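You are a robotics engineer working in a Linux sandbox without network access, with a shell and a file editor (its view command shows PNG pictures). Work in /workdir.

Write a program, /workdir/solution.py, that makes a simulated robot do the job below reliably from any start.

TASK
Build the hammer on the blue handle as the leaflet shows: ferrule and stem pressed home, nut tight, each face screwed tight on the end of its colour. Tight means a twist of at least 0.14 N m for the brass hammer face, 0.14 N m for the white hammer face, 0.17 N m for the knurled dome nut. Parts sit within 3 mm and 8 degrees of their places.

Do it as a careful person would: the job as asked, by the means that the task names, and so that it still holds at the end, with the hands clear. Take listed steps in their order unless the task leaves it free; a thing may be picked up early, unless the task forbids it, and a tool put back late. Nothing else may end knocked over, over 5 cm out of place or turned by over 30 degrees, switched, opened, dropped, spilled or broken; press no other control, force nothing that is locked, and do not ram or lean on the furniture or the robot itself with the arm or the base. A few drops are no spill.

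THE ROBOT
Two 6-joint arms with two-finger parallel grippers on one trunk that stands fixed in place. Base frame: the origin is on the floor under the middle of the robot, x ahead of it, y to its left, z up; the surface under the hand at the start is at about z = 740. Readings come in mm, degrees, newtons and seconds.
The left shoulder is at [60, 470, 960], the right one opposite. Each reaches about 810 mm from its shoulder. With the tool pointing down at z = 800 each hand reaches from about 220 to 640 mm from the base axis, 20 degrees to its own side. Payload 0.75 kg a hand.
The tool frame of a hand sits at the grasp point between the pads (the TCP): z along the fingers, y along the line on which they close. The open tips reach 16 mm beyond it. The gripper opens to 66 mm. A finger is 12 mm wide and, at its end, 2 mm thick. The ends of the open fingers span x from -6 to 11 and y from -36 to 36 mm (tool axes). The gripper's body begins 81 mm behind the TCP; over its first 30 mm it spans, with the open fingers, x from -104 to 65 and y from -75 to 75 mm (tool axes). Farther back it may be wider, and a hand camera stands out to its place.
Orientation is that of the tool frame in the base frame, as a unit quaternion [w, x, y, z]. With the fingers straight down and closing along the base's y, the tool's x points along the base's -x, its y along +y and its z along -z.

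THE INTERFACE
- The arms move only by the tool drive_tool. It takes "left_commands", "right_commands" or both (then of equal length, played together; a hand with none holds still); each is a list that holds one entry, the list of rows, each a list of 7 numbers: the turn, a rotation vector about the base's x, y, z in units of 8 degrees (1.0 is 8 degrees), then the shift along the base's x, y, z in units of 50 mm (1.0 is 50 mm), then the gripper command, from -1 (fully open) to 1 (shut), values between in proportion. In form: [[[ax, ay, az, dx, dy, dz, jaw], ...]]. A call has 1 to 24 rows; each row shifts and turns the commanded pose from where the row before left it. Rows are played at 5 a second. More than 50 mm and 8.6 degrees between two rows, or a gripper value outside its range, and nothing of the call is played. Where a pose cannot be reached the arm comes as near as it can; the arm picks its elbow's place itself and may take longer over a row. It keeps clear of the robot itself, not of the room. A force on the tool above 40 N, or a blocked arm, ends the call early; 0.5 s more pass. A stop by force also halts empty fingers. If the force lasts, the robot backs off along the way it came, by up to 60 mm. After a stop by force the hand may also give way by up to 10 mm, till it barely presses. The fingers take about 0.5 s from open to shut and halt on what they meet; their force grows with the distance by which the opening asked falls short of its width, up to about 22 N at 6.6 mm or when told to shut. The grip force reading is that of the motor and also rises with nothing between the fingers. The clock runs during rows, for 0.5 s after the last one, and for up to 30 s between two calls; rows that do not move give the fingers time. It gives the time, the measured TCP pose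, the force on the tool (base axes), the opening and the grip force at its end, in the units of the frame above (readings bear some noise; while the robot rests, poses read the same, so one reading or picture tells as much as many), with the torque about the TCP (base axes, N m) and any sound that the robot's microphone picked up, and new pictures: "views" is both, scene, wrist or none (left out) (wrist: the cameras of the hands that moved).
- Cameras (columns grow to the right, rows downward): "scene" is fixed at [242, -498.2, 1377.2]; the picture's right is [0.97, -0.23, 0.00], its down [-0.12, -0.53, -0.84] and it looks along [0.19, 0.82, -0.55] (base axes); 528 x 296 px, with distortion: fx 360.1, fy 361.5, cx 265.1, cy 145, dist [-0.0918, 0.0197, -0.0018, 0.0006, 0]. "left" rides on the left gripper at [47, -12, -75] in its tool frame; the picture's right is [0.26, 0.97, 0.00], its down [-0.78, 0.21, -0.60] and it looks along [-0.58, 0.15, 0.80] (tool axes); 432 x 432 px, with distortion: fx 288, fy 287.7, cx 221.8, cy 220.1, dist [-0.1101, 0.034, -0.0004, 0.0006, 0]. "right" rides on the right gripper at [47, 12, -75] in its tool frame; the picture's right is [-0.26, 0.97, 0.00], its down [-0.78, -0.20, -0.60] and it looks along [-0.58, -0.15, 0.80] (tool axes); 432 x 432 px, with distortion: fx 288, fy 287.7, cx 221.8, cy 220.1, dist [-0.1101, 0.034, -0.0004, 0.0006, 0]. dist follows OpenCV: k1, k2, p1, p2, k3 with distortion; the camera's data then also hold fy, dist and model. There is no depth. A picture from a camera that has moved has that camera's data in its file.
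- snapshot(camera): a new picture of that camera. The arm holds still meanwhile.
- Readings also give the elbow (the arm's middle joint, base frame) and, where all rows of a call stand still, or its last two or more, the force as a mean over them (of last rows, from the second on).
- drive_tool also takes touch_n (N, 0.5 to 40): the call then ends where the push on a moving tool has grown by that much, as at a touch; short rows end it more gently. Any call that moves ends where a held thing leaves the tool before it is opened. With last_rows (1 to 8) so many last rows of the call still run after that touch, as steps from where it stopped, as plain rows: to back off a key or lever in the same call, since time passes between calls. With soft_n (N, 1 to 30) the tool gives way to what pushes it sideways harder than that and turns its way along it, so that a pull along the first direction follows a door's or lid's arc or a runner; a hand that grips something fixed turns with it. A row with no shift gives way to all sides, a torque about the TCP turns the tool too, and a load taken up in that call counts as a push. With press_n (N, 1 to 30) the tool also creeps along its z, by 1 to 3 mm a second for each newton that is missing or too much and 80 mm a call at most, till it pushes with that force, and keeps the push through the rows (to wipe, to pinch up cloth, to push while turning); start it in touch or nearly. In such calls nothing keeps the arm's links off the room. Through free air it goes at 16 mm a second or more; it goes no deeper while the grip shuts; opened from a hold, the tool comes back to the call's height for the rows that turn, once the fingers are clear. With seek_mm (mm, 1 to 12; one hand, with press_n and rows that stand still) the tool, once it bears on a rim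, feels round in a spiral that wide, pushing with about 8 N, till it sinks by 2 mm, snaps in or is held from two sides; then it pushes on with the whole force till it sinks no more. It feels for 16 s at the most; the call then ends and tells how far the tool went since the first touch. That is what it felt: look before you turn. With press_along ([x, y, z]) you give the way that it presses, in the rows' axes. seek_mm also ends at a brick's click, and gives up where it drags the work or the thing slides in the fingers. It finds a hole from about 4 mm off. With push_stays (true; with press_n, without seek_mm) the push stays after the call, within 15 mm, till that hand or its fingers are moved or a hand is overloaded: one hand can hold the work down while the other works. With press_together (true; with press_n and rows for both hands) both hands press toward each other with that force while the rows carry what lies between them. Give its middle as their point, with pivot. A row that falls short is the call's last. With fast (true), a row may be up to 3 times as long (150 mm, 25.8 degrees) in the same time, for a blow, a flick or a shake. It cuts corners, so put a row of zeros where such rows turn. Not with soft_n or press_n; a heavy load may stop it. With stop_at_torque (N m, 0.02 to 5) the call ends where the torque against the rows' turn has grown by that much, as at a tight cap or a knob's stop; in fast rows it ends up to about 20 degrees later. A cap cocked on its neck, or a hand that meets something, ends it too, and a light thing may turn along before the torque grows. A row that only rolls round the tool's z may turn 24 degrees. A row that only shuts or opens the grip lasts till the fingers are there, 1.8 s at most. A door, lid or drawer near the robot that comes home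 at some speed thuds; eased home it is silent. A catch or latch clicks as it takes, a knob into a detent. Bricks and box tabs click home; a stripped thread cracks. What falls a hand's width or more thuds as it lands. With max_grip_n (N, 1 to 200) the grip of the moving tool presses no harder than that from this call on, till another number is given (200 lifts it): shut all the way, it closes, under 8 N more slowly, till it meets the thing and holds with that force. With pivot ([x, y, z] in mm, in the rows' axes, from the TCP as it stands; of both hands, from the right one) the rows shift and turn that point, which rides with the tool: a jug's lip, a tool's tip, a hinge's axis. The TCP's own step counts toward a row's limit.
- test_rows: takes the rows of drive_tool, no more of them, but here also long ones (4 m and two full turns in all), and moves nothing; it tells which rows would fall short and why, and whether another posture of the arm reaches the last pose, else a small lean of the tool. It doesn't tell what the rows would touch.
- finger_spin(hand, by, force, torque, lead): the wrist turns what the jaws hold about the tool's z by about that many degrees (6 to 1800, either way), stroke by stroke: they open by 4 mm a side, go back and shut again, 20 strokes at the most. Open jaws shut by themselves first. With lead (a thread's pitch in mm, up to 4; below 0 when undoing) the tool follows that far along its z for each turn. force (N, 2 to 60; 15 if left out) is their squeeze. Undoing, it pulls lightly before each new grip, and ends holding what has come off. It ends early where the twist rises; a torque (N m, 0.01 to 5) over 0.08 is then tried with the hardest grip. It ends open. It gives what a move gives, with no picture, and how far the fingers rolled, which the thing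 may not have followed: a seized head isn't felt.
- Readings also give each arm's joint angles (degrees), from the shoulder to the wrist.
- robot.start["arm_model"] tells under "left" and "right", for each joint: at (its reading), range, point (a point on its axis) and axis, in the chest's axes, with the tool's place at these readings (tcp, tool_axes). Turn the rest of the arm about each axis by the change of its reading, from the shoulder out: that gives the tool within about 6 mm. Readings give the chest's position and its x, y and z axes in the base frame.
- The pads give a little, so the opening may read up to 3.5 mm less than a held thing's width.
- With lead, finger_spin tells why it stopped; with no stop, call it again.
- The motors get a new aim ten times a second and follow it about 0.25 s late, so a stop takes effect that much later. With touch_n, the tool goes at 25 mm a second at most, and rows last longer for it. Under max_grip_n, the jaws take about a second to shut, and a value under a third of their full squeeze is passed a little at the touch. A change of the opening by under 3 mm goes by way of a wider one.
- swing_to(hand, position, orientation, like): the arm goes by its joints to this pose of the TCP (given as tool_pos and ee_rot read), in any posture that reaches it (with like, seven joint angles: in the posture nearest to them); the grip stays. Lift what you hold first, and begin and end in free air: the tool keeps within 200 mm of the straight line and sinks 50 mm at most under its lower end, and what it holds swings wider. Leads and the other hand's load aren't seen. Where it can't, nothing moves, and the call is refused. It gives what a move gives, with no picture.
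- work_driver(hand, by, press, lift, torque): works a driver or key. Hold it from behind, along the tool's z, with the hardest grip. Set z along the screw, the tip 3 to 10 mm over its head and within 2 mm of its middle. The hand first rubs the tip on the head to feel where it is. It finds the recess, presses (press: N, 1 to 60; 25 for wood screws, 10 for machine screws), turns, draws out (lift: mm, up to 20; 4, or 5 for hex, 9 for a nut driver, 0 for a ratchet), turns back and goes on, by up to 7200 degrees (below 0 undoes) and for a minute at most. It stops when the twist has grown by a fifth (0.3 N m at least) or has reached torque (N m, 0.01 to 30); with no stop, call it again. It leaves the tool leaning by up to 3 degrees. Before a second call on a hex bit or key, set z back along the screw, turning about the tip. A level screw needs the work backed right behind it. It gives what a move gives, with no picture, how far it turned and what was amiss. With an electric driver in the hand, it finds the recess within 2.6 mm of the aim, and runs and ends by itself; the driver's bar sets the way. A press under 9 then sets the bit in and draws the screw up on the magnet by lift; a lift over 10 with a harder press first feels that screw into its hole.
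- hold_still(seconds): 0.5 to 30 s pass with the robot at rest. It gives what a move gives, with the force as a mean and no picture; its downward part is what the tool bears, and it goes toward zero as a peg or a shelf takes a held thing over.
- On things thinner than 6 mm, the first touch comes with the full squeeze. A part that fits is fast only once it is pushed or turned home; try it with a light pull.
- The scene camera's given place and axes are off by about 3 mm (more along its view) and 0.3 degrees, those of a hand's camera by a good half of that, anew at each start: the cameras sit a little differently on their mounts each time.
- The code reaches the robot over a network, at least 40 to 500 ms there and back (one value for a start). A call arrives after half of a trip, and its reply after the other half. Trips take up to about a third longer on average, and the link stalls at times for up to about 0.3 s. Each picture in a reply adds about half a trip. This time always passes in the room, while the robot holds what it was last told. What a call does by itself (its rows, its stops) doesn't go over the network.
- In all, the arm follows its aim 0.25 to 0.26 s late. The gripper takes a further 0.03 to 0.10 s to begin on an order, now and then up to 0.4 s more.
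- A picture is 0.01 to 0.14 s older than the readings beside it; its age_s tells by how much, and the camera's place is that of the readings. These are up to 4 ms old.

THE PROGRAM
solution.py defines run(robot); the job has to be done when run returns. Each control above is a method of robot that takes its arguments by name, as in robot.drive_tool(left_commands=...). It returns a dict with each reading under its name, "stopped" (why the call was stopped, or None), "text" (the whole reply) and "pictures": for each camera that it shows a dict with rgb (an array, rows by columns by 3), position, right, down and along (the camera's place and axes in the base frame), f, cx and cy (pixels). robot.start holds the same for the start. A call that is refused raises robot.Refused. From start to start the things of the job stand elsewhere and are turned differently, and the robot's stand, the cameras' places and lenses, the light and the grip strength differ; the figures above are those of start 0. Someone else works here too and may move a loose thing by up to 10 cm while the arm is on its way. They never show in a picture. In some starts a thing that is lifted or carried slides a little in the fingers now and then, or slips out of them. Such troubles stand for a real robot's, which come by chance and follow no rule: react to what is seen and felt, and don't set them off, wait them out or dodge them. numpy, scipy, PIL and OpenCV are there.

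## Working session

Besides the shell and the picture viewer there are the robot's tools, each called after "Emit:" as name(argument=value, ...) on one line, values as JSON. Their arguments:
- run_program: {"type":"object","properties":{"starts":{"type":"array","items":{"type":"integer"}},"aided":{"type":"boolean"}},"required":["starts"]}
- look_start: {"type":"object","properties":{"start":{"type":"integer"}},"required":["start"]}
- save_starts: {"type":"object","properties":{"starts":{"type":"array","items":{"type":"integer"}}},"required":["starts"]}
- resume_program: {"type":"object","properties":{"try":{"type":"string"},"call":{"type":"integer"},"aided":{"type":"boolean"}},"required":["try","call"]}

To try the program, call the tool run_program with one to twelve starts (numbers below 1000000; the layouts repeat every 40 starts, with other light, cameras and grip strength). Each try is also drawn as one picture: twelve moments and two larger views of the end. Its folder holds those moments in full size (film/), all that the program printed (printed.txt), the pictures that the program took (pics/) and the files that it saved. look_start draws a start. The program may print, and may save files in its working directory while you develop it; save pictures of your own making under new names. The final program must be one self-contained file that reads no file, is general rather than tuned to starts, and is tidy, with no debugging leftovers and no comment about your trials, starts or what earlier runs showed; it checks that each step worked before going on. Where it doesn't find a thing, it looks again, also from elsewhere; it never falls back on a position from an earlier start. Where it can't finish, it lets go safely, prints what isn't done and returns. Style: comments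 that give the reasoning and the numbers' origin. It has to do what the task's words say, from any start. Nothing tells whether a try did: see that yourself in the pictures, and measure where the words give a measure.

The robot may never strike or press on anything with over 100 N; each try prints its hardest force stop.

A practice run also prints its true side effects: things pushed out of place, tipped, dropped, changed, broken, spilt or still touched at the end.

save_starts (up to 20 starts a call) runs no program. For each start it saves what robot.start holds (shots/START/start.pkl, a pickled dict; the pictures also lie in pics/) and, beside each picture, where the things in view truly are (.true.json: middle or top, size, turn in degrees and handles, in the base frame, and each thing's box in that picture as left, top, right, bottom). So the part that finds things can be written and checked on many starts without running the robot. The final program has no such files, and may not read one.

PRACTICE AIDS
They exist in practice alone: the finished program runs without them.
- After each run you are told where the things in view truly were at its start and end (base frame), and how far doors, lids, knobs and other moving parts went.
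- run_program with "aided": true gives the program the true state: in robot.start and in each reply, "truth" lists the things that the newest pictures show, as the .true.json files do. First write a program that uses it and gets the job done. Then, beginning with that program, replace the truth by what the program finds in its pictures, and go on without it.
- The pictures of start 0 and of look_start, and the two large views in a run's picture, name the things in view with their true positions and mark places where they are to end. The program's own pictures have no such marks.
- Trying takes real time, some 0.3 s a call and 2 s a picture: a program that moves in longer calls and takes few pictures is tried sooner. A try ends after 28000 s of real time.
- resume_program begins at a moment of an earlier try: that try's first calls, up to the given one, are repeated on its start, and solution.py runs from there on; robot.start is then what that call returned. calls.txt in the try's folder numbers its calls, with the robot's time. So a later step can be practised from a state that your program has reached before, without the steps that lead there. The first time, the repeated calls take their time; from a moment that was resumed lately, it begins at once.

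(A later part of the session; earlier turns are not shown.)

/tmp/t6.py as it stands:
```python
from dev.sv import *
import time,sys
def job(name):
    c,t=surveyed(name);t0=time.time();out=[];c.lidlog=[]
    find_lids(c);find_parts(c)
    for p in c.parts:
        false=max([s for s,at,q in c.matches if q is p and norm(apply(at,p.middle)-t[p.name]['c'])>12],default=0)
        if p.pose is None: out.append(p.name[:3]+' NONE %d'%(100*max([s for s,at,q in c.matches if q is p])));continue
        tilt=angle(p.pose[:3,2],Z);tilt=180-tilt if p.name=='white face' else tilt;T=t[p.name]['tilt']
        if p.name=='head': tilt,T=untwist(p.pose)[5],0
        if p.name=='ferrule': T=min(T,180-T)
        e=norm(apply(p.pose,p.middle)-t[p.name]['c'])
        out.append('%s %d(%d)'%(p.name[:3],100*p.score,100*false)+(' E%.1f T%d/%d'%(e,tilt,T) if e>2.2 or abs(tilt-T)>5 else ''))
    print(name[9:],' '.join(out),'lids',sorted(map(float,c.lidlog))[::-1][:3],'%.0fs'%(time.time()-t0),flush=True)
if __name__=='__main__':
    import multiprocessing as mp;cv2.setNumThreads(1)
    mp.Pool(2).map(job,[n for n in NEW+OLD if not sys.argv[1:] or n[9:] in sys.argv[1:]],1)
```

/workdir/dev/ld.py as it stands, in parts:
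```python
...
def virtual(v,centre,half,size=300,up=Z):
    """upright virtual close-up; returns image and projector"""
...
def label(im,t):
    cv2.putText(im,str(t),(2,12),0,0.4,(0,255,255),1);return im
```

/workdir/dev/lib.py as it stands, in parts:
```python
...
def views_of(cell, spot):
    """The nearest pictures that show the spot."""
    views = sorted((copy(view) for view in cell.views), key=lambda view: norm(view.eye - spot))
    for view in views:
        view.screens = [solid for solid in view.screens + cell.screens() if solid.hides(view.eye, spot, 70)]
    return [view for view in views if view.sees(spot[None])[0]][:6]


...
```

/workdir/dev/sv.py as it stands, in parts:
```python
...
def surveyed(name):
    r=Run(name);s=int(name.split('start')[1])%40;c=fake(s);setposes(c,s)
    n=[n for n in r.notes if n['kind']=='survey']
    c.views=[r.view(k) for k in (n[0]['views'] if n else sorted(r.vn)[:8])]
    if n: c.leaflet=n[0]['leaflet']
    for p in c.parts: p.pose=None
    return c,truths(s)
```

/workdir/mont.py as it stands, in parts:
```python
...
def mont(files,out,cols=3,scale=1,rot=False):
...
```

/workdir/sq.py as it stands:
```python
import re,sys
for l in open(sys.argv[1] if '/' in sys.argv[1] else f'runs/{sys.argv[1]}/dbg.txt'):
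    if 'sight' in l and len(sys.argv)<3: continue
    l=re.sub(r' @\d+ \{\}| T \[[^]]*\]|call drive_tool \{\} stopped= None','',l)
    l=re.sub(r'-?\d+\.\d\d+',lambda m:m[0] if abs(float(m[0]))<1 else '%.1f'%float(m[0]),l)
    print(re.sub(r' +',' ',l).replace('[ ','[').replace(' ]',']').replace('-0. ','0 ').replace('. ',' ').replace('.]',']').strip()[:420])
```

```bash
cd /workdir && cat dev/x17.py dev/harness.py dev/ck.py show.sh; cat dev/ed.py
```

```text
def err(p,at):
    if p.name not in LOG.truth: return ''
    tilt=angle(at[:3,2],Z);tilt=180-tilt if p.name=='white face' else tilt
    return 'e %.1f t %d/%d'%(norm(apply(at,p.middle)-truth(p.name)),tilt,LOG.truth[p.name]['tilt'])
_rec=recognise
def recognise(cell,p,spot,views,h=()):
    r=_rec(cell,p,spot,views,h)
    if r[0]>0.6 or h: dbg('match','NEAR' if h else '',p.name,'%.2f'%r[0],apply(r[1],p.middle).round(),len(views),err(p,r[1]))
    if h: note('near',name=p.name,spot=spot,views=[v.n for v in views],pose=r[1])
    return r
_sn=search_near
def search_near(shape,start,views,*a):
    f=_sn(shape,start,views,*a);n=[p.name for p in CELL.parts if p.shape is shape][0]
    if f.count>50 and (f.support<.5 or norm(start[:3,3]-views[0].eye)<190): dbg('seen',n,f.count,'%.2f'%f.support,f.move[:3].round(1))
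    return f
_sg=sight_gap
def sight_gap(cell,p,v,g):
    r=_sg(cell,p,v,g);dbg('gap',p.name,'%.1f sup %.2f'%r,'ang %.0f'%angle(v.eye-(cell.hammer@p.seat)[:3,3],(cell.hammer@p.seat)[:3,2]),tr(p.name)[6:50]);return r
_survey=survey
def survey(cell):
    global CELL
    CELL=cell;_survey(cell);note('survey',views=[v.n for v in cell.views],leaflet=cell.leaflet);dbg('lids',len(cell.lids),'missing',[p.name for p in cell.missing])
_persist=persist
def persist(step,cell,*a,**k):
    def s(*x):
        try: step(*x)
        except Trouble as t: dbg('TROUBLE',t,'@',' '.join(f.name for f in traceback.extract_tb(t.__traceback__) if len(f.name)>2));checkpoint(cell);raise
    r=_persist(s,cell,*a,**k)
    if step.__name__ in('slide_on','screw_on','survey'): dbg('DONE' if r else 'FAILED',*[p.name for p in a]);checkpoint(cell)
    return r
_roll=Arm.roll
def roll(a,d,rest=1):
    _roll(a,d,rest)
    if rest==0 and a.jaw==1: LOG.f.write('%d '%(100*a.resistance))
Arm.roll=roll
for n_ in ('look_closely','locate','retake','move_aside'): wrap(n_)
if 'CK' in globals():
    def main(robot):
        global CELL
        CELL=cell=restore(robot)
        for a in cell.arms: a.snapshot()
        if not cell.parts[0].mounted:
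            for part in cell.parts[1:]: persist(lay_ready, cell, part, tries=3)
        for p in cell.parts[globals().get('FIRST',0):globals().get('LAST',7)]:
            if not persist(screw_on if p.torque else slide_on,cell,p): break
        for arm in cell.arms: persist(clear_away, cell, arm, tries=3)
import pickle, time, traceback, zlib
np.set_printoptions(precision=2,suppress=True,linewidth=220)
NAMES={'hammer ferrule':'ferrule','steel hammer stem':'stem','copper neck sleeve':'sleeve','black hammer head':'head','knurled dome nut':'nut','brass hammer face':'brass face','white hammer face':'white face','drilled hammer handle':'handle','steel holding block':'block'}
def extra(o):
    return ' | '.join(l for l in o['text'].split('\n') if l and not l.startswith(('left_','right_','chest','time_s','left joints','right joints','stops so far')))
class Log:
    def __init__(s,robot):
        s.r=robot;s.start=robot.start;s.Refused=robot.Refused;s.log=[('start',{},robot.start)];s.truth={};s.notes=[];s.see(robot.start);s.f=open('dbg.txt','w');s.t0=time.time()
    def see(s,o):
        for t in o.get('truth') or []:
            if t['name'] in NAMES: s.truth[NAMES[t['name']]]=dict(t,n=len(s.log)-1)
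            if t['name']=='hammer parts board': s.H=np.array(t['centre'])+(10,0,-7)
    def __getattr__(s,n):
        def f(**k):
            o=getattr(s.r,n)(**k);s.log.append((n,k,{**o,'pictures':{c:{**{a:b for a,b in p.items() if a!='rgb'},'png':cv2.imencode('.png',np.asarray(p['rgb']))[1]} for c,p in (o.get('pictures') or {}).items()}}));s.see(o)
            e=extra(o)
            if e and n!='snapshot': dbg('   call',n,{a:b for a,b in k.items() if not isinstance(b,list)},'stopped=',o.get('stopped'),e)
            return o
        return f
    def save(s):
        for n,k,o in s.log:
            for p in (o.get('pictures') or {}).values():
                if 'rgb' in p: p['png']=cv2.imencode('.png',np.asarray(p.pop('rgb')))[1]
        pickle.dump((s.log,s.notes),open('log.pkl','wb'))
def dbg(*a):
    print(f'[{len(LOG.log)-1}]',*a,file=LOG.f,flush=True)
def note(kind,**k): LOG.notes.append(dict(k,kind=kind,n=len(LOG.log)-1))
_snap=Arm.snapshot
def snap(self):
    v=_snap(self);v.n=len(LOG.log)-1;note('view',arm=self.name,pose=v.pose,mount=self.mount,opening=self.opening,of=v.n);return v
Arm.snapshot=snap
_sight=Arm.sight_bench
def sight(self,view):
    before=self.calibration.tool(view.joints);n0=len(self.calibration.sightings)
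    fit=_sight(self,view)
    dbg('   sight',self.name,view.n,'n',fit.count,'sup %.2f'%fit.support,'used',len(self.calibration.sightings)-n0,'chg',untwist(inv(before)@self.calibration.tool(view.joints)))
    for v in self.views: note('view',arm=self.name,pose=v.pose,mount=self.mount,of=v.n)
    return fit
Arm.sight_bench=sight
def truth(name):
    t=LOG.truth[name];H=np.array(LOG.H)
    return t['centre']-H
def tr(name):
    if name not in LOG.truth: return ''
    t=LOG.truth[name];return f"TRUTH {name} {truth(name)} tilt {t['tilt']} yaw {t['yaw']}"+('' if t['n']==len(LOG.log)-1 else ' OLD')
_sl=Arm.sight_load
def sl(a):
    note('load',name=a.held.name,grip=a.grip.copy());f=_sl(a);dbg('inhand',a.name,'at',apply(a.grip,a.held.hold),'pitch %.1f'%pitch_of(a.grip),'w',a.opening,f.count,round(f.support,2),'centre',apply(f.pose,Z*a.held.shape.length/2),'tilt %.1f'%angle(f.pose[:3,2],Z),tr(a.held.name));note('fit',name=a.held.name,pose=f.pose,views=[a.views[-1].n]);return f
Arm.sight_load=sl
_sh=sight_hammer
def sight_hammer(a,*r):
    v=_sh(a,*r);f=v.fit;dbg('hammer',a.name[0],f.count,round(f.support,2),untwist(f.pose)[3:],apply(f.pose,203.7*Z),tr('head')[:32]);note('hammer',pose=f.pose,of=v.n,members=[(p.name,p.gap) for p in a.cell.parts if p.mounted]);return v
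def tgap(p): return norm(truth(p.name)-truth('head'))-(33 if 'face' in p.name else 22) if p.name in LOG.truth and 'head' in LOG.truth else -1
_rg=regrip
def regrip(a,p,*r):
    _rg(a,p,*r);dbg('regrip',p.name,'gap %.1f true %.1f'%(p.gap,tgap(p)),'tips',a.place(np.array([r[1],0,16.1]),a.cell.hammer@p.seat)[0],'lean %.1f'%angle(-a.tool[:3,2],(a.cell.hammer@p.seat)[:3,2]),'w',a.opening,a.other.opening,'J6',r[0])
def wrap(name,show=lambda r:''):
    f=globals()[name]
    def g(*a,**k):
        dbg('>',name,*[x.name for x in a if hasattr(x,'name')],'t %.0f'%next(o['time_s'] for _,_,o in LOG.log[::-1] if 'time_s' in o));r=f(*a,**k)
        if show(r): dbg('<',name,show(r))
        return r
    globals()[name]=g
for n_ in ('take','steady','start_thread','first_turn','run_down','square_up','tighten','put_down','hand_over','bring','pass_ledge','press_home'): wrap(n_)
wrap('plan_grasp',lambda g:f'{g.cost:.1f} {g.arm.name} pitch {pitch_of(g.grip):.0f} open {g.opening:.0f}' if g.arm else 'none')
def checkpoint(cell):
    d=dict(cell={k:v for k,v in cell.__dict__.items() if isinstance(v,np.ndarray)},parts=[(p.pose,p.mounted,{k:getattr(p,k) for k in ('gap','done','seen') if hasattr(p,k)}) for p in cell.parts],sounds=cell.sounds,lids=[s.corners for s in cell.lids],truth=LOG.truth,H=getattr(LOG,'H',None),arms=[{**{k:v for k,v in a.__dict__.items() if k not in('cell','calibration','views','held')},'cal':a.calibration.__dict__,'held':'flats' if a.held is cell.flats else a.held.name if a.held else None} for a in cell.arms])
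    n=len(LOG.log)-1;pickle.dump(d,open(f'ck{n}.pkl','wb'));dbg('checkpoint',n)
def restore(robot):
    global cell
    import base64;d=pickle.loads(base64.b64decode(CK));cell=object.__new__(Cell);cell.__dict__.update(d['cell'],robot=robot,reply=robot.start,parts=make_parts(),arms=[],sounds=d.get("sounds",["snap"]*2),lids=[Solid(c) for c in d.get("lids",[])],views=[],random=np.random.default_rng(0))
    if 'handle' in d['cell']: cell.hammer=cell.handle
    cell.handle,cell.flats=make_holds()
    LOG.truth={**{k:dict(t,n=-1) for k,t in d['truth'].items()},**LOG.truth};LOG.H=d['H']
    for p,P in zip(cell.parts,d['parts']): p.pose,p.mounted=P[:2];p.__dict__.update(*P[2:])
    for s in d['arms']:
        a=object.__new__(Arm);a.__dict__.update(s);a.cell=cell;a.calibration=object.__new__(Calibration);a.calibration.__dict__.update(s['cal']);a.views=deque(maxlen=12);a.held={**{p.name:p for p in cell.parts},'handle':cell.handle,'flats':cell.flats}.get(s['held']);cell.arms.append(a)
    return cell
_run=globals().get('run')
def run(robot):
    global LOG
    LOG=Log(robot)
    try: globals().get('main',_run)(LOG)
    except Exception: dbg(traceback.format_exc());print(traceback.format_exc().splitlines()[-1])
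    finally:
        print('calls',len(LOG.log),'real %.0f cpu %.0f rss %d'%(time.time()-LOG.t0,time.process_time(),__import__('resource').getrusage(0).ru_maxrss/1000));LOG.save()
from ld import *
from types import SimpleNamespace as NS
def load(name,n):
    r=Run(name);d=pickle.load(open(f'/workdir/runs/{name}/ck{n}.pkl','rb'));reply={}
    for _,_,o in r.log[:n+1]: reply.update(o)
    cell=object.__new__(Cell);cell.__dict__.update(d['cell'],robot=None,reply=reply,parts=make_parts(),arms=[],sounds=d["sounds"],lids=[Solid(c) for c in d["lids"]],views=[],random=np.random.default_rng(0))
    cell.handle,cell.flats=make_holds();cell.run=r;cell.truth={k:dict(t,c=t['centre']-d['H']) for k,t in d['truth'].items()}
    for p,P in zip(cell.parts,d['parts']): p.pose,p.mounted=P[:2];p.__dict__.update(*P[2:])
    for s in d['arms']:
        a=object.__new__(Arm);a.__dict__.update(s);a.cell=cell;a.calibration=object.__new__(Calibration);a.calibration.__dict__.update(s['cal']);a.views=deque(maxlen=12);a.held={**{p.name:p for p in cell.parts},'handle':cell.handle,'flats':cell.flats}.get(s['held']);cell.arms.append(a)
    return cell
# usage: show.sh RUN|PREFIX [first-call] [width] [last-call]
if [ -d runs/$1 ]; then L=runs/$1; else L=$(ls -d runs/$1*); fi
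for r in $L; do echo "== $r"; python3 sq.py $r/dbg.txt | grep -v '> plan_grasp\|^~\|^File\|^try\| sight ' | awk -v n=${2:-0} -v m=${4:-99999} '{if (match($0,/^\[[0-9]+\]/)) k=substr($0,2,RLENGTH-2)+0; if (k>=n && k<=m) print}' | cut -c1-${3:-170}; done
def sub(f,a,b):
    import glob
    f=f if '/' in f else glob.glob('/workdir/src/'+f+'_*')[0]
    s=open(f).read();assert s.count(a)==1,(f,a,s.count(a));open(f,'w').write(s.replace(a,b))
```

```bash
cd /workdir && cat src/c_vision.py; cat dev/ld.py; cat dev/sv.py dev/t6.py
```

```text
# -------------------------------------------------------------------------------------- vision

class View:
    """One picture, the pose of its camera, and the solids that may stand in the way."""

    def __init__(self, picture):
        self.rgb = np.asarray(picture["rgb"])
        self.focal = np.array([picture["f"], picture.get("fy", picture["f"])])
        self.centre = np.array([picture["cx"], picture["cy"]])
        self.distortion = np.array(picture.get("dist", np.zeros(5)), float)
        self.pose = frame(picture["position"], picture["along"], picture["right"])
        self.size = np.array(self.rgb.shape[1::-1])
        self.screens, self.fingers = [], []  # the fingers are kept in the camera's own frame

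    @property
    def eye(self):
        return self.pose[:3, 3]

    def pixels(self, local):
        """Pixels of points in the camera's frame; far outside the picture for those behind it."""
        x, y = np.moveaxis(local[..., :2] / np.maximum(local[..., 2:], 1e-3), -1, 0).clip(-3, 3)
        k1, k2, p1, p2, k3 = self.distortion
        r2 = np.minimum(x * x + y * y, 1.6)
        gain = 1 + r2 * (k1 + r2 * (k2 + r2 * k3))
        return self.centre + self.focal * np.stack([x * gain + 2 * p1 * x * y + p2 * (r2 + 2 * x * x),
                                                    y * gain + 2 * p2 * x * y + p1 * (r2 + 2 * y * y)], axis=-1)

    def project(self, points):
        return self.pixels((points - self.eye) @ self.pose[:3, :3])

    def rays(self, pixels):
        matrix = np.r_[np.c_[np.diag(self.focal), self.centre], [Z]]
        flat = cv2.undistortPoints(pixels.reshape(-1, 1, 2).astype(float), matrix, self.distortion)[:, 0]
        return unit(np.c_[flat, np.ones(len(flat))] @ self.pose[:3, :3].T).reshape(pixels.shape[:-1] + (3,))

    def sees(self, points, screens=()):
        pixels = self.project(points)
        seen = np.all((pixels > 4) & (pixels < self.size - 5), axis=-1)
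        for solid in (*[finger.moved(self.pose) for finger in self.fingers], *self.screens, *screens):
            seen[seen] = ~solid.hides(self.eye, points[seen], 0.8)
        return seen

    def normals(self, points, directions):
        along = unit(self.project(points + 0.1 * directions) - self.project(points))
        return np.stack([-along[..., 1], along[..., 0]], axis=-1)

    @cached_property
    def light(self):
        """The picture with its gamma undone: only there does blur leave an edge in its place."""
        return ((self.rgb / 255.0) ** 2.2).astype(np.float32)

    @cached_property
    def channels(self):
        """Log brightness and log colour ratios, whose steps do not depend on light or colour cast."""
        red, green, blue = np.moveaxis(np.log(cv2.GaussianBlur(self.rgb.astype(np.float32), (0, 0), 0.7) + 12), 2, 0)
        return {BRIGHTER: (red + green) / 2, BLUER: 2 * (blue - red),
                GREENER: 3 * green - 1.5 * (red + blue), REDDER: red - blue}

    @cached_property
    def contours(self):
        """Each pixel's edge as a vector up to 1 long, at twice the angle of its normal, so that signs drop out."""
        root = cv2.GaussianBlur(np.sqrt(self.light), (0, 0), 0.8)
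        across, down = cv2.Sobel(root, -1, 1, 0) / 8, cv2.Sobel(root, -1, 0, 1) / 8
        doubled = np.dstack([(across ** 2 - down ** 2).sum(axis=2), 2 * (across * down).sum(axis=2)])
        size = norm(doubled, axis=2)
        # Set against grain and against its strongest neighbour, so a strong edge is no wider than a weak one.
        return doubled / (cv2.dilate(size, np.ones((3, 3))) + 0.015 ** 2)[..., None]

    def edges(self, pixels, normals, channels, reach):
        """How far along each normal the best edge within reach lies, and its strength (0 to 1)."""
        offset, strength = np.zeros(len(pixels)), np.zeros(len(pixels))
        for channel in np.unique(channels):
            these = channels == channel
            at, normal, span, rough, sure = pixels[these], normals[these], reach, 0.0, 1.0
            if channel != ANY:
                step = profile_steps(self.channels[channel], at, normal, reach)[0][..., 0]
                rough, sure = best_peak(step, step / 0.1, reach)
                at, span = at + normal * rough[:, None], 2
            step, level = profile_steps(self.light, at, normal, span)
            step = norm(step, axis=2)
            # Grain grows with the root of the light; 0.08 is some five times what it gives.
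            fine, clear = best_peak(step, step / (np.sqrt(level.mean(axis=2)) + 0.05) / 0.08, span)
            offset[these], strength[these] = rough + fine, np.sqrt(sure * clear) if channel != ANY else clear
        return offset, strength


def sample(image, pixels):
    """The picture's values at a two-dimensional array of pixels."""
    pixels = pixels.astype(np.float32)
    values = cv2.remap(image, pixels[..., 0], pixels[..., 1], cv2.INTER_LINEAR, borderMode=cv2.BORDER_REPLICATE)
    return np.atleast_3d(values)


def profile_steps(image, pixels, normals, reach):
    """The change per pixel and the level along each normal, at half pixels, over 3 pixels' width."""
    line_pixels = pixels[:, None] + np.arange(-reach - 1, reach + 1.1, 0.5)[:, None] * normals[:, None]
    aside = np.stack([-normals[:, 1], normals[:, 0]], axis=1)[:, None]
    profile = sum(sample(image, line_pixels + k * aside) for k in (-1, 0, 1)) / 3
    return profile[:, 2:] - profile[:, :-2], profile[:, 1:-1]


def best_peak(step, strength, reach):
    places = np.arange(-reach, reach + 0.1, 0.5)
    before, here, after = step[:, :-2], step[:, 1:-1], step[:, 2:]
    strength = np.where((here >= before) & (here > after), strength[:, 1:-1].clip(0, 2), 0)
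    pick = np.arange(len(step)), (strength * np.exp(-(places / reach) ** 2)).argmax(axis=1)
    bend = np.minimum(before[pick] - 2 * here[pick] + after[pick], -1e-9)
    return places[pick[1]] + (0.25 * (before[pick] - after[pick]) / bend).clip(-1, 1), strength[pick].clip(0, 1)


class Fit:
    """Moves a shape till its outline lies on the edges in the views.

    The move is a twist about the pivot, whose covariance is known beforehand. After the fit,
    pose is the shape's, move the twist, information what the pictures alone say about it,
    count the number of outline points in sight, and support the share of them on an edge.
    """
    NOISE = 0.5  # px; twice the scatter of single edge points, as neighbours share their errors

    def __init__(self, shape, start, views, covariance, reaches, pivot=None, screens=(), first=None):
        pivot = start if pivot is None else pivot
        prior = inv(covariance)
        self.pose = start if first is None else first
        self.move = untwist(inv(pivot) @ self.pose @ inv(start) @ pivot)
        for reach in reaches:
            moved_pivot = pivot @ shift(self.move[:3])
            slopes, offsets, strengths = joined([self.measure(shape, v, moved_pivot, reach, screens) for v in views])
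            step, scale = np.zeros(6), max(reach / 4, 0.5)
            for _ in range(4):
                miss = offsets - slopes @ step
                weights = strengths / (1 + (miss / scale) ** 2) / max(self.NOISE, scale) ** 2
                self.information = slopes.T @ (slopes * weights[:, None])
                step = np.linalg.solve(self.information + prior, slopes.T @ (weights * offsets) - prior @ self.move)
            self.move = np.r_[self.move[:3] + step[:3], untwist(turn(step[3:]) @ turn(self.move[3:]))[3:]]
            self.pose = pivot @ twist(self.move) @ inv(pivot) @ start
        self.count = len(offsets)
        self.support = np.sum(strengths * np.exp(-(offsets - slopes @ step) ** 2 / 2)) / max(self.count, 1)
        self.covariance = inv(self.information + prior)

    def measure(self, shape, view, pivot, reach, screens):
        """For each outline point in sight: its pixel shift per unit of twist, and the edge near it."""
        points, directions, channels = shape.outline(apply(inv(self.pose), view.eye))
        points, directions = apply(self.pose, points), directions @ self.pose[:3, :3].T
        seen = view.sees(points, screens)
        if not seen.any():
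            return np.zeros((0, 6)), np.zeros(0), np.zeros(0)
        points = points[seen]
        pixels, normals = view.project(points), view.normals(points, directions[seen])
        nudged = apply(pivot @ NUDGES @ inv(pivot), points)
        slopes = np.sum((view.project(nudged) - pixels) * normals, axis=2).T / NUDGE
        return (slopes, *view.edges(pixels, normals, channels[seen], reach))


NUDGE = 0.01
NUDGES = twist(NUDGE * np.eye(6))


def scan(shape, poses, offsets, views, blur=1.0):
    """For each pose, shifted by each offset: how well the shape's outline lies along contours (up to 1)."""
    scores, counts = np.zeros((len(poses), len(offsets))), np.full((len(poses), 1), 10.0)
    for view in views:
        contours = cv2.GaussianBlur(view.contours, (0, 0), blur)
        for k, start in enumerate(poses):
            points, directions, _ = shape.outline(apply(inv(start), view.eye))
            points, directions = apply(start, points), directions @ start[:3, :3].T
            seen = view.sees(points)
            if seen.any():
                u, v = view.normals(points[seen], directions[seen]).T
                found = sample(contours, view.project(points[seen] + offsets[:, None]))
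                scores[k] += found[..., 0] @ (u * u - v * v) + found[..., 1] @ (2 * u * v)
                counts[k] += seen.sum()
    return scores / counts


def peaks(scores, poses, offsets, count):
    """The best poses of a scan that differ from one another by 3 mm or 12 degrees."""
    found = []
    for flat in np.argsort(-scores, axis=None)[:400]:
        candidate = shift(offsets[flat % len(offsets)]) @ poses[flat // len(offsets)]
        if all(norm((candidate - other)[:3] * (10, 10, 10, 1)) > 3 for other in found):
            found.append(candidate)
            if len(found) == count:
                break
    return found


def search_near(shape, start, views, covariance, pivot=None):
    """A fit that first scans round the start, twice as far as the covariance suggests."""
    offsets = grid(*[np.linspace(-2, 2, 1 + 2 * int(2 * d)) * d * (d >= 0.5) for d in np.sqrt(np.diag(covariance)[:3])])
    offsets = offsets @ (start if pivot is None else pivot)[:3, :3].T
    starts = [start, *peaks(scan(shape, [start], offsets, views), [start], offsets, 3)]
    return max((Fit(shape, start, views, covariance, (4, 3, 2, 2), pivot, first=first) for first in starts),
               key=lambda fit: fit.support)


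def spread(mm, degrees):
    """The covariance of a pose that may be that far off; each is one number or three."""
    return np.diag(np.r_[np.broadcast_to(mm, 3), np.broadcast_to(degrees, 3)] ** 2.0)


def best_camera(view, cameras, blur):
    """Of many poses of the camera, the one from which the bench's outline best matches the picture."""
    slopes = np.zeros((len(view.channels) + 1, *(view.size[::-1] + 2), 2), np.float32)
    for channel, image in view.channels.items():
        slope = np.dstack([cv2.Sobel(image, -1, 1, 0), cv2.Sobel(image, -1, 0, 1)]) / 8
        size = norm(slope, axis=2, keepdims=True)
        slopes[channel, 1:-1, 1:-1] = cv2.GaussianBlur(slope * size / (size ** 2 + 0.01), (0, 0), blur)
    points, directions, channels = Bench.outline(cameras[:, :3, 3].mean(axis=0))
    scores = []
    for some in np.array_split(inv(cameras), len(cameras) // 1000 + 1):
        pixels = view.pixels(apply(some, points))
        along = unit(view.pixels(apply(some, points + directions)) - pixels)
        u, v = np.moveaxis(np.clip(np.rint(pixels).astype(int) + 1, 0, view.size + 1), -1, 0)
        slope = slopes[channels, v, u]
        scores.append(np.sum(slope[..., 1] * along[..., 0] - slope[..., 0] * along[..., 1], axis=1))
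    return cameras[np.concatenate(scores).argmax()]


def find_bench(view, table_height):
    """The bench's pose in the frame of the view's camera pose, with the fit that proves it."""
    middle, camera = np.array([450.0, 0.0, 0.0]), view.pose
    # First all that the arms can reach, then the neighbourhood of the best match.
    for span, step, blur in (((250, 350, 30), (12, 12, 5), 3), ((12, 12, 5), (3, 3, 1), 1.5)):
        places = middle + grid(*[np.arange(-a, a + 1, b) for a, b in zip(span, step)])
        benches = shift(places * (1, 1, 0) + Z * (table_height - TABLE_Z)) @ turn(Z, places[:, 2])
        bench = camera @ inv(best_camera(view, inv(benches) @ camera, blur))
        middle = untwist(bench)[[0, 1, 5]]
    return Fit(Bench, bench, [view], spread((10, 10, 3), (0.3, 0.3, 2)), (4, 3, 2))
import sys; sys.path.insert(0,'/workdir/dev')
from lib import *
import pickle,glob
from mont import mont
np.set_printoptions(precision=2,suppress=True,linewidth=220)
NAMES={'hammer ferrule':'ferrule','steel hammer stem':'stem','copper neck sleeve':'sleeve','black hammer head':'head','knurled dome nut':'nut','brass hammer face':'brass face','white hammer face':'white face','drilled hammer handle':'handle','steel holding block':'block'}
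class Run:
    def __init__(s,name):
        s.name=name;s.log,s.notes=pickle.load(open(f'/workdir/runs/{name}/log.pkl','rb'))
        s.vn={}
        for n in s.notes:
            if n['kind']=='view': s.vn[n['of']]={**s.vn.get(n['of'],{}),**n}
    def view(s,n,cam=None):
        o=s.log[n][2];p=dict(o['pictures'][cam] if cam else next(iter(o['pictures'].values())));p['rgb']=cv2.imdecode(p['png'],1)
        v=View(p);v.n=n;v.truth={NAMES[t['name']]:t for t in o.get('truth') or [] if t['name'] in NAMES}
        if n in s.vn:
            d=s.vn[n];v.pose=d['pose'];v.arm=d['arm'];v.mount=d['mount'];v.opening=d['opening'];v.tool=v.pose@inv(v.mount)
            v.fingers=[f.moved(inv(v.mount)) for f in Hand.at(round(v.opening)).fingers]
        return v
def virtual(v,centre,half,size=300,up=Z):
    """upright virtual close-up; returns image and projector"""
    F=frame(v.eye,centre-v.eye,np.cross(centre-v.eye,up)+1e-6);d=norm(centre-v.eye)
    g=(np.arange(size)+.5)/size*2*half-half;xx,yy=np.meshgrid(g,g)
    px=v.project(apply(F,np.stack([xx,yy,0*xx+d],-1).reshape(-1,3))).reshape(size,size,2).astype(np.float32)
    im=cv2.remap(v.rgb,px[...,0],px[...,1],cv2.INTER_CUBIC)[...,::-1].copy()
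    def pr(P):
        c=apply(inv(F),P);return (c[...,:2]/c[...,2:]*d+half)/(2*half)*size-.5
    return im,pr
def dots(im,px,col=(0,255,0)):
    for u,w in np.rint(px).astype(int):
        if 0<=u<im.shape[1] and 0<=w<im.shape[0]: im[w,u]=col
    return im
def bright(im,g=0.7): return (255*(im/255.)**g).astype(np.uint8)
def label(im,t):
    cv2.putText(im,str(t),(2,12),0,0.4,(0,255,255),1);return im
from dev.fake import *
NEW=['045_start18']+['046_start%d'%k for k in (1,8,10,15,16,25,28,29,36,39,24,34)]
OLD='012_start0 012_start19 012_start27 019_start21 027_start6 030_start13 026_start17 041_start23 043_start35 043_start37 043_start38 020_start61'.split()
def surveyed(name):
    r=Run(name);s=int(name.split('start')[1])%40;c=fake(s);setposes(c,s)
    n=[n for n in r.notes if n['kind']=='survey']
    c.views=[r.view(k) for k in (n[0]['views'] if n else sorted(r.vn)[:8])]
    if n: c.leaflet=n[0]['leaflet']
    for p in c.parts: p.pose=None
    return c,truths(s)
import sys; sys.path.insert(0,'/workdir/dev')
from dev.sv import *
import time,lib
R=lib.recognise
lib.look_closely=lambda *a:None
def job(name):
    c,t=surveyed(name);t0=time.time();out=[];M=[]
    def rec(cell,p,spot,views,h=()):
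        s,at=R(cell,p,spot,views,h)
        if s>.4 and not h:
            n=sum(v.sees(apply(at,p.shape.outline(apply(inv(at),v.eye))[0])).sum() for v in views)
            M.append((name,p.name,s,scan(p.shape,[at],np.zeros((1,3)),views).max(),n/len(views),len(views),norm(apply(at,p.middle)-t[p.name]['c'])))
        return s,at
    lib.recognise=rec
    find_lids(c);find_parts(c)
    for p in c.parts:
        if p.pose is None: out.append(p.name[:3]+' NONE');continue
        tilt=angle(p.pose[:3,2],Z);tilt=180-tilt if p.name=='white face' else tilt;T=t[p.name]['tilt']
        if p.name=='head': tilt,T=untwist(p.pose)[5],0
        if p.name=='ferrule': T=min(T,180-T)
        e=norm(apply(p.pose,p.middle)-t[p.name]['c']);s=max([m[2] for m in M if m[1]==p.name and m[6]<6],default=0)
        if e>2.2 or abs(tilt-T)>5 or s<lib.SURE: out.append('%s %.2f E%.1f T%d/%d'%(p.name[:3],s,e,tilt,T))
    print(name[:3],name[9:],' '.join(out),'%.0fs'%(time.time()-t0),flush=True);return M
if __name__=='__main__':
    import multiprocessing as mp;cv2.setNumThreads(1)
    M=sum(mp.Pool(2).map(job,sys.argv[1:] or NEW+['047_start18','047_start10','047_start36'],1),[]);pickle.dump(M,open('/tmp/M.pkl','wb'))
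```

```bash
cd /workdir && bash show.sh 049_start3 0 200 | head -70; bash show.sh 049_start21 0 200 | head -60
```

```text
== runs/049_start3
[41] match nut 0.74 [73 -1 12] 6 e 209.7 t 152/0
[41] match white face 0.81 [70 0 11] 6 e 1.9 t 2/0
[41] match ferrule 0.62 [-95 -49 8] 6 e 266.0 t 177/0
[41] match brass face 0.86 [-95 -49 10] 6 e 0.7 t 0/0
[41] match nut 0.89 [64 -210 10] 6 e 1.3 t 1/0
[41] match ferrule 0.76 [-117 217 5] 6 e 1.5 t 1/0
[41] match stem 0.71 [-70 227 52] 6 e 1.1 t 0/0
[41] match head 0.86 [42 -135 23] 6 e 1.6 t 0/90
[41] match stem 0.71 [-70 227 52] 6 e 1.1 t 0/0
[41] > look_closely t 108
[47] match NEAR ferrule 0.61 [-117 217 6] 4 e 0.9 t 1/0
[47] > look_closely t 151
[53] match NEAR stem 0.66 [-69 227 53] 4 e 1.1 t 0/0
[53] > look_closely t 165
[59] match NEAR stem 0.68 [-69 227 53] 4 e 1.1 t 0/0
[59] > look_closely t 178
[66] match NEAR ferrule 0.59 [-116 216 6] 4 e 0.5 t 1/0
[66] lids 2 missing ['sleeve']
[66] DONE
[66] checkpoint 66
[66] < plan_grasp 0.6 left pitch 10 open 28
[66] < plan_grasp 3.6 left pitch 0 open 28
[66] < plan_grasp 4.1 right pitch 10 open 46
[66] < plan_grasp 4.1 right pitch 10 open 46
[66] < plan_grasp 4.0 right pitch 0 open 42
[66] < plan_grasp 4.0 right pitch 0 open 42
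[66] < plan_grasp 0.9 right pitch 0 open 46
[66] < plan_grasp 3.8 left pitch 0 open 46
[66] < plan_grasp 13.8 left pitch 156 open 40
[66] < plan_grasp 12.0 left pitch 163 open 46
[66] > move_aside white face t 194
[66] > locate white face t 194
[81] match sleeve 0.69 [-169 -104 -3] 6 e 1.4 t 95/96
[81] > look_closely t 232
[87] match NEAR sleeve 0.70 [-169 -104 -3] 4 e 1.2 t 95/96
[87] < plan_grasp 12.0 left pitch 163 open 46
[91] seen white face 106 0.70 [-0.4 1 -0.4]
[91] > take left white face t 286
[99] inhand left at [3.6 0.55 15.2] pitch 166.2 w 28.4 88 0.62 centre [65.5 1.2 50.9] tilt 177.2 TRUTH white face [66 1 49] tilt 3 yaw -177.0
[99] > hand_over left t 297
[102] inhand left at [3.9 0.57 14.8] pitch 165.6 w 28.4 93 0.84 centre [-18.9 -24.9 198.1] tilt 81.8 TRUTH white face [-19 -26 196] tilt 97 yaw 6.0
[106] seen white face 68 0.98 [-1.1 -0.3 2.2]
[106] > take right white face t 315
[120] inhand right at [1.6 -0.02 10.9] pitch 0.4 w 27.0 58 0.91 centre [-19.8 -25.3 197.6] tilt 82.2 TRUTH white face [-19 -24 198] tilt 97 yaw 7.0
[120] > put_down right t 337
[120] TROUBLE there is no place to stand the white face @ lay_ready move_aside put_down
[120] checkpoint 120
[120] > move_aside white face t 337
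[120] > put_down right t 337
[120] TROUBLE there is no place to stand the white face @ lay_ready move_aside put_down
[120] checkpoint 120
[120] > move_aside white face t 337
[120] > put_down right t 337
[120] TROUBLE there is no place to stand the white face @ lay_ready move_aside put_down
[120] checkpoint 120
[120] < plan_grasp 0.7 left pitch 10 open 46
[120] < plan_grasp 0.7 left pitch 0 open 46
[120] > put_down right t 337
[120] TROUBLE there is no place to stand the white face @ slide_on fetch pick put_down
[120] checkpoint 120
[120] < plan_grasp 0.7 left pitch 10 open 46
[120] < plan_grasp 0.7 left pitch 0 open 46
[120] > put_down right t 337
[120] TROUBLE there is no place to stand the white face @ slide_on fetch pick put_down
[120] checkpoint 120
[120] < plan_grasp 0.7 left pitch 10 open 46
[120] < plan_grasp 0.7 left pitch 0 open 46
[120] > put_down right t 337
[120] TROUBLE there is no place to stand the white face @ slide_on fetch pick put_down
== runs/049_start21
[39] match nut 0.70 [13 90 15] 6 e 127.3 t 143/0
[39] match white face 0.86 [11 91 10] 6 e 0.6 t 0/0
[39] match ferrule 0.61 [-96 17 9] 6 e 131.5 t 178/0
[39] match brass face 0.89 [-96 17 9] 6 e 0.5 t 0/0
[39] match ferrule 0.74 [-22 -92 6] 6 e 0.7 t 0/0
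[39] match nut 0.86 [-23 -91 9] 6 e 131.2 t 5/0
[39] match sleeve 0.88 [-87 219 16] 6 e 1.2 t 0/0
[39] match stem 0.82 [-6 143 52] 6 e 0.5 t 0/0
[39] match head 0.90 [42 -135 22] 6 e 0.8 t 0/90
[39] > look_closely t 112
[46] match NEAR ferrule 0.20 [84 -15 10] 4 e 130.7 t 17/0
[46] lids 2 missing ['ferrule']
[46] DONE
[46] checkpoint 46
[46] < plan_grasp 0.5 left pitch 0 open 28
[46] < plan_grasp 3.5 left pitch 0 open 28
[46] < plan_grasp 0.6 left pitch 0 open 41
[46] < plan_grasp 3.6 left pitch 10 open 41
[46] < plan_grasp 3.6 right pitch 10 open 46
[46] < plan_grasp 3.6 right pitch 10 open 46
[46] < plan_grasp 1.2 left pitch 10 open 42
[46] < plan_grasp 4.0 left pitch 0 open 42
[46] < plan_grasp 3.8 left pitch 0 open 46
[46] < plan_grasp 3.8 left pitch 0 open 46
[46] < plan_grasp 8.3 left pitch 180 open 46
[46] < plan_grasp 8.3 left pitch 180 open 46
[46] > locate ferrule t 161
[60] > look_closely t 197
[67] match NEAR ferrule 0.00 [-124 27 -3] 0 e 155.8 t 0/0
[96] TROUBLE the ferrule is nowhere to be seen @ slide_on fetch pick locate
[96] checkpoint 96
[96] > locate ferrule t 350
[113] > look_closely t 428
[120] match NEAR ferrule 0.00 [-84 217 -0] 0 e 313.8 t 0/0
[152] TROUBLE the ferrule is nowhere to be seen @ slide_on fetch pick locate
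[152] checkpoint 152
[152] > locate ferrule t 594
[199] TROUBLE the ferrule is nowhere to be seen @ slide_on fetch pick locate
[199] checkpoint 199
[199] > locate ferrule t 811
[246] TROUBLE the ferrule is nowhere to be seen @ slide_on fetch pick locate
[246] checkpoint 246
[246] > locate ferrule t 1026
[295] TROUBLE the ferrule is nowhere to be seen @ slide_on fetch pick locate
[295] checkpoint 295
[295] > locate ferrule t 1253
[340] TROUBLE the ferrule is nowhere to be seen @ slide_on fetch pick locate
[340] checkpoint 340
[340] > locate ferrule t 1463
[387] TROUBLE the ferrule is nowhere to be seen @ slide_on fetch pick locate
[387] checkpoint 387
[387] > locate ferrule t 1677
[433] TROUBLE the ferrule is nowhere to be seen @ slide_on fetch pick locate
[433] checkpoint 433
[433] > locate ferrule t 1890
[483] TROUBLE the ferrule is nowhere to be seen @ slide_on fetch pick locate
[483] checkpoint 483
[483] FAILED ferrule
[483] checkpoint 483
```

```bash
cd /workdir && cat dev/fake.py && cat > dev/w1.py <<'EOF'
import sys; sys.path.insert(0,'/workdir/dev')
from dev.sv import *
ims=[]
for name in ['049_start21','049_start3','049_start36','049_start18','049_start24','049_start28']:
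    c,t=surveyed(name)
    for pn in ('ferrule','nut'):
        vs=views_of(c,t[pn]['c'])[:4]
        for v in vs:
            im,pr=virtual(v,t[pn]['c'],24,170);ims.append(label(im,name[9:]+' %d'%v.n))
        ims+= [np.zeros((170,170,3),np.uint8)]*(4-len(vs))
mont(ims,'v/a.png',8,1,0)
EOF
rm -f v/*; python3 dev/w1.py; sed -n 1,140p src/b_shapes.py
```

```text
from dev.ld import *
import json,types
def fake(start):
    r=types.SimpleNamespace(start=pickle.load(open(f'/workdir/shots/{start}/start.pkl','rb')))
    c=Cell(r);c.parts=make_parts();return c
def grip_of(part,phi,cx=3,k=0):
    h,d=part.holds[k];return shift([cx,0,d])@turn(Y,180+np.asarray(phi))@shift(-h*Z)
SEATS=[141.5,123.6,156.7,190.7,216.7]
def truths(start):
    out={}
    for f in sorted(glob.glob(f'/workdir/shots/{start}/pics/*.true.json')):
        d=json.load(open(f))
        for t in (d if isinstance(d,list) else d.get('things',d.get('truth'))):
            out[NAMES.get(t['name'],t['name'])]=t
    H=np.array(out['handle']['centre'])*[1,1,0]+[0,0,754]
    for t in out.values(): t['c']=t['centre']-H
    return out
def setposes(c,s):
    t=truths(s)
    for p in c.parts:
        d=t[p.name];C=d['c'];tilt=d['tilt'] if p.name!='head' else 0
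        out=np.array([-1.,0,0]) if C[0]<-135 and abs(C[1])<230 else np.array([0,np.sign(C[1]),0])
        if C[0]>115: out=-X
        ax=np.cross(Z,out)
        if p.name=='sleeve' and tilt>60: ax=out
        p.pose=shift(C)@turn(ax,tilt)@turn(X,180*(p.name=='white face'))@shift(-Z*p.shape.length/2);p.t=tilt
    c.leaflet=Leaflet.stood(150)
    if 'hammer leaflet' in t:
        l=t['hammer leaflet'];c.leaflet=shift(Y*l['c'][1])@Leaflet.stood(l['c'][0]-96.5,l['yaw']+90)
# -------------------------------------------------------------------------------------- shapes
# Sizes not given by the task were measured by fitting these shapes to calibrated hand pictures.
# A shape's outline(eye) gives the edge points seen from there, their directions (the shape lies
# to the left of them in the picture) and, for each, the colour channel that rises outward.

ANY, BRIGHTER, BLUER, GREENER, REDDER = range(5)

TABLE_Z, MAT_Z = -14.0, -12.0
BOARD = (-135, 115), (-230, 230), (-10.5, 0)
MAT = (-155, 300), (-250.2, 250.2), (TABLE_Z, MAT_Z)
LIP = (107, 115), (-230, 230), (0, 21.6)
BLOCK = (-40.15, 40.15), (-50.15, 50.15), (0, 36.3)
HOLDER = (25, 65), (135, 195), (0, 30)
REST = (20, 64), (-145, -125), (0, 8)
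HANDLE_TOP = 153.5


def line(a, b, count, trim=0.0):
    a, b = np.array(a, float), np.array(b, float)
    along = trim + (1 - 2 * trim) * (np.arange(count) + 0.5) / count
    return a + np.outer(along, b - a), np.tile(unit(b - a), (count, 1))


def circle(radius, z, count):
    around = 2 * np.pi * np.arange(count) / count
    cos, sin = np.cos(around), np.sin(around)
    return np.c_[radius * cos, radius * sin, np.full(count, z)], np.c_[-sin, cos, 0 * cos]


def box_outline(box, eye, counts):
    """The edges of a box between a face that looks at the eye and one that does not."""
    pieces = [(np.zeros((0, 3)), np.zeros((0, 3)))]
    for k, high_i, high_j in itertools.product(range(3), (0, 1), (0, 1)):
        i, j = (k + 1) % 3, (k + 2) % 3
        sees_i = (eye[i] > box[i][high_i]) == high_i
        sees_j = (eye[j] > box[j][high_j]) == high_j
        if counts[k] and sees_i != sees_j:
            ends = np.zeros((2, 3))
            ends[:, i], ends[:, j], ends[:, k] = box[i][high_i], box[j][high_j], box[k]
            pieces.append(line(*(ends if (high_i == high_j) == sees_i else ends[::-1]), counts[k]))
    return joined(pieces)


def joined(pieces):
    return tuple(np.concatenate(column) for column in zip(*pieces))


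def chosen(points, directions, keep, channel):
    return points[keep], directions[keep], np.full(len(points), channel)[keep]


class Turned:
    """A shape of revolution about z, given by (radius, height) from bottom to top, outside and in the bore.

    A third number marks a corner that is sharp enough to show as a line even when both its sides are seen.
    """

    def __init__(self, outside, bore=(), channel=ANY):
        self.outside, self.bore = (np.array([p[:2] for p in side], float).reshape(-1, 2) for side in (outside, bore))
        self.channel = channel
        self.radius, self.length = self.outside.max(axis=0)
        ring = [*outside, *(bore[::-1] or [(0, self.length), (0, outside[0][1])])]
        self.corners, self.sharp = np.array([p[:2] for p in ring], float), np.array([len(p) > 2 for p in ring])
        self.sides = np.roll(self.corners, -1, axis=0) - self.corners
        self.normals = unit(self.sides)[:, ::-1] * (1, -1)
        # Points round each corner, and stations along each side, about 1.5 mm apart.
        counts = np.rint(4 * self.corners[:, 0]).astype(int)
        self.of_corner = np.repeat(np.arange(len(ring)), counts)
        self.around = np.concatenate([2 * np.pi * np.arange(n) / max(n, 1) for n in counts])
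        counts = np.rint(norm(self.sides, axis=1) / 1.5).astype(int)
        self.of_side = np.repeat(np.arange(len(ring)), counts)
        along = np.concatenate([(np.arange(n) + 0.5) / max(n, 1) for n in counts])
        self.stations = self.corners[self.of_side] + along[:, None] * self.sides[self.of_side]

    def radius_at(self, heights):
        return np.interp(heights, self.outside[:, 1], self.outside[:, 0], left=0, right=0)

    def contains(self, points):
        radii, heights = np.hypot(points[..., 0], points[..., 1]), points[..., 2]
        hollow = np.interp(heights, self.bore[:, 1], self.bore[:, 0], left=0, right=0) if len(self.bore) else 0
        return (radii >= hollow + 0.02) & (radii < self.radius_at(heights) - 0.02)

    def hides(self, eye, points):
        """Tests each sight line just off its point, and all along where it passes the shape."""
        middle, rays = self.outside[[0, -1], 1].mean(), unit(eye - points)
        size = np.hypot(self.radius, self.length - middle)
        passing = np.sum((middle * Z - points) * rays, axis=1) + np.arange(-size, size, 2.5)[:, None]
        steps = np.r_[np.outer([0.4, 1, 2], np.ones(len(points))), passing.clip(3.5)]
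        return self.contains(points + steps[..., None] * rays).any(axis=0)

    def outline(self, eye):
        def swept(flat, around):
            return np.c_[flat[:, 0] * np.cos(around), flat[:, 0] * np.sin(around), flat[:, 1]]

        points = swept(self.corners[self.of_corner], self.around)
        before, after = (swept(self.normals[self.of_corner - k], self.around) for k in (1, 0))
        facing = np.array([np.sum(normal * unit(eye - points), axis=1) for normal in (before, after)])
        rim = facing.prod(axis=0) < 0
        keep = rim | (self.sharp[self.of_corner] & (facing.min(axis=0) > 0.15))
        tangents = np.c_[-np.sin(self.around), np.cos(self.around), 0 * self.around]
        outer = rim & (self.of_corner < len(self.outside))
        pieces = [(points[keep], tangents[keep], (before + after)[keep], outer[keep])]
        # Along a side, the sight line grazes where it is square to the normal.
        normals = self.normals[self.of_side]
        cosine = ((self.stations[:, 0] - normals[:, 1] * (eye[2] - self.stations[:, 1]) / (normals[:, 0] + 1e-9))
                  / (norm(eye[:2]) + 1e-9))
        keep = (abs(cosine) < 0.97) & (normals[:, 0] > 0)
        for side in (1, -1):
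            around = np.arctan2(eye[1], eye[0]) + side * np.arccos(cosine[keep])
            pieces.append((swept(self.stations[keep], around), swept(unit(self.sides)[self.of_side][keep], around),
                           swept(normals[keep], around), np.ones(len(around), bool)))
        points, directions, outward, outer = joined(pieces)
        directions *= np.where(np.sum(np.cross(points - eye, directions) * outward, axis=1) > 0, 1, -1)[:, None]
        return chosen(points, directions, ~self.hides(eye, points), np.where(outer, self.channel, ANY))


class Drilled:
    """A box that stands on z = 0, with a hole along z."""

    def __init__(self, box, radius):
        self.box, self.radius, self.solid = box, radius, Solid.box(*box)

    def outline(self, eye):
        mouth = circle(self.radius, self.box[2][1] * (eye[2] > 0), 24)
        return chosen(*joined([box_outline(self.box, eye, (16, 14, 14)), mouth]), slice(None), ANY)

    def hides(self, eye, points):
        return self.solid.hides(eye, points, -0.1)


class Group:
    """Shapes that belong together, each with its pose."""

    def __init__(self, members, radius=None, length=None):
        self.members, self.radius, self.length = members, radius, length

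    def outline(self, eye):
        pieces = []
        for shape, at in self.members:
            points, directions, channels = shape.outline(apply(inv(at), eye))
```

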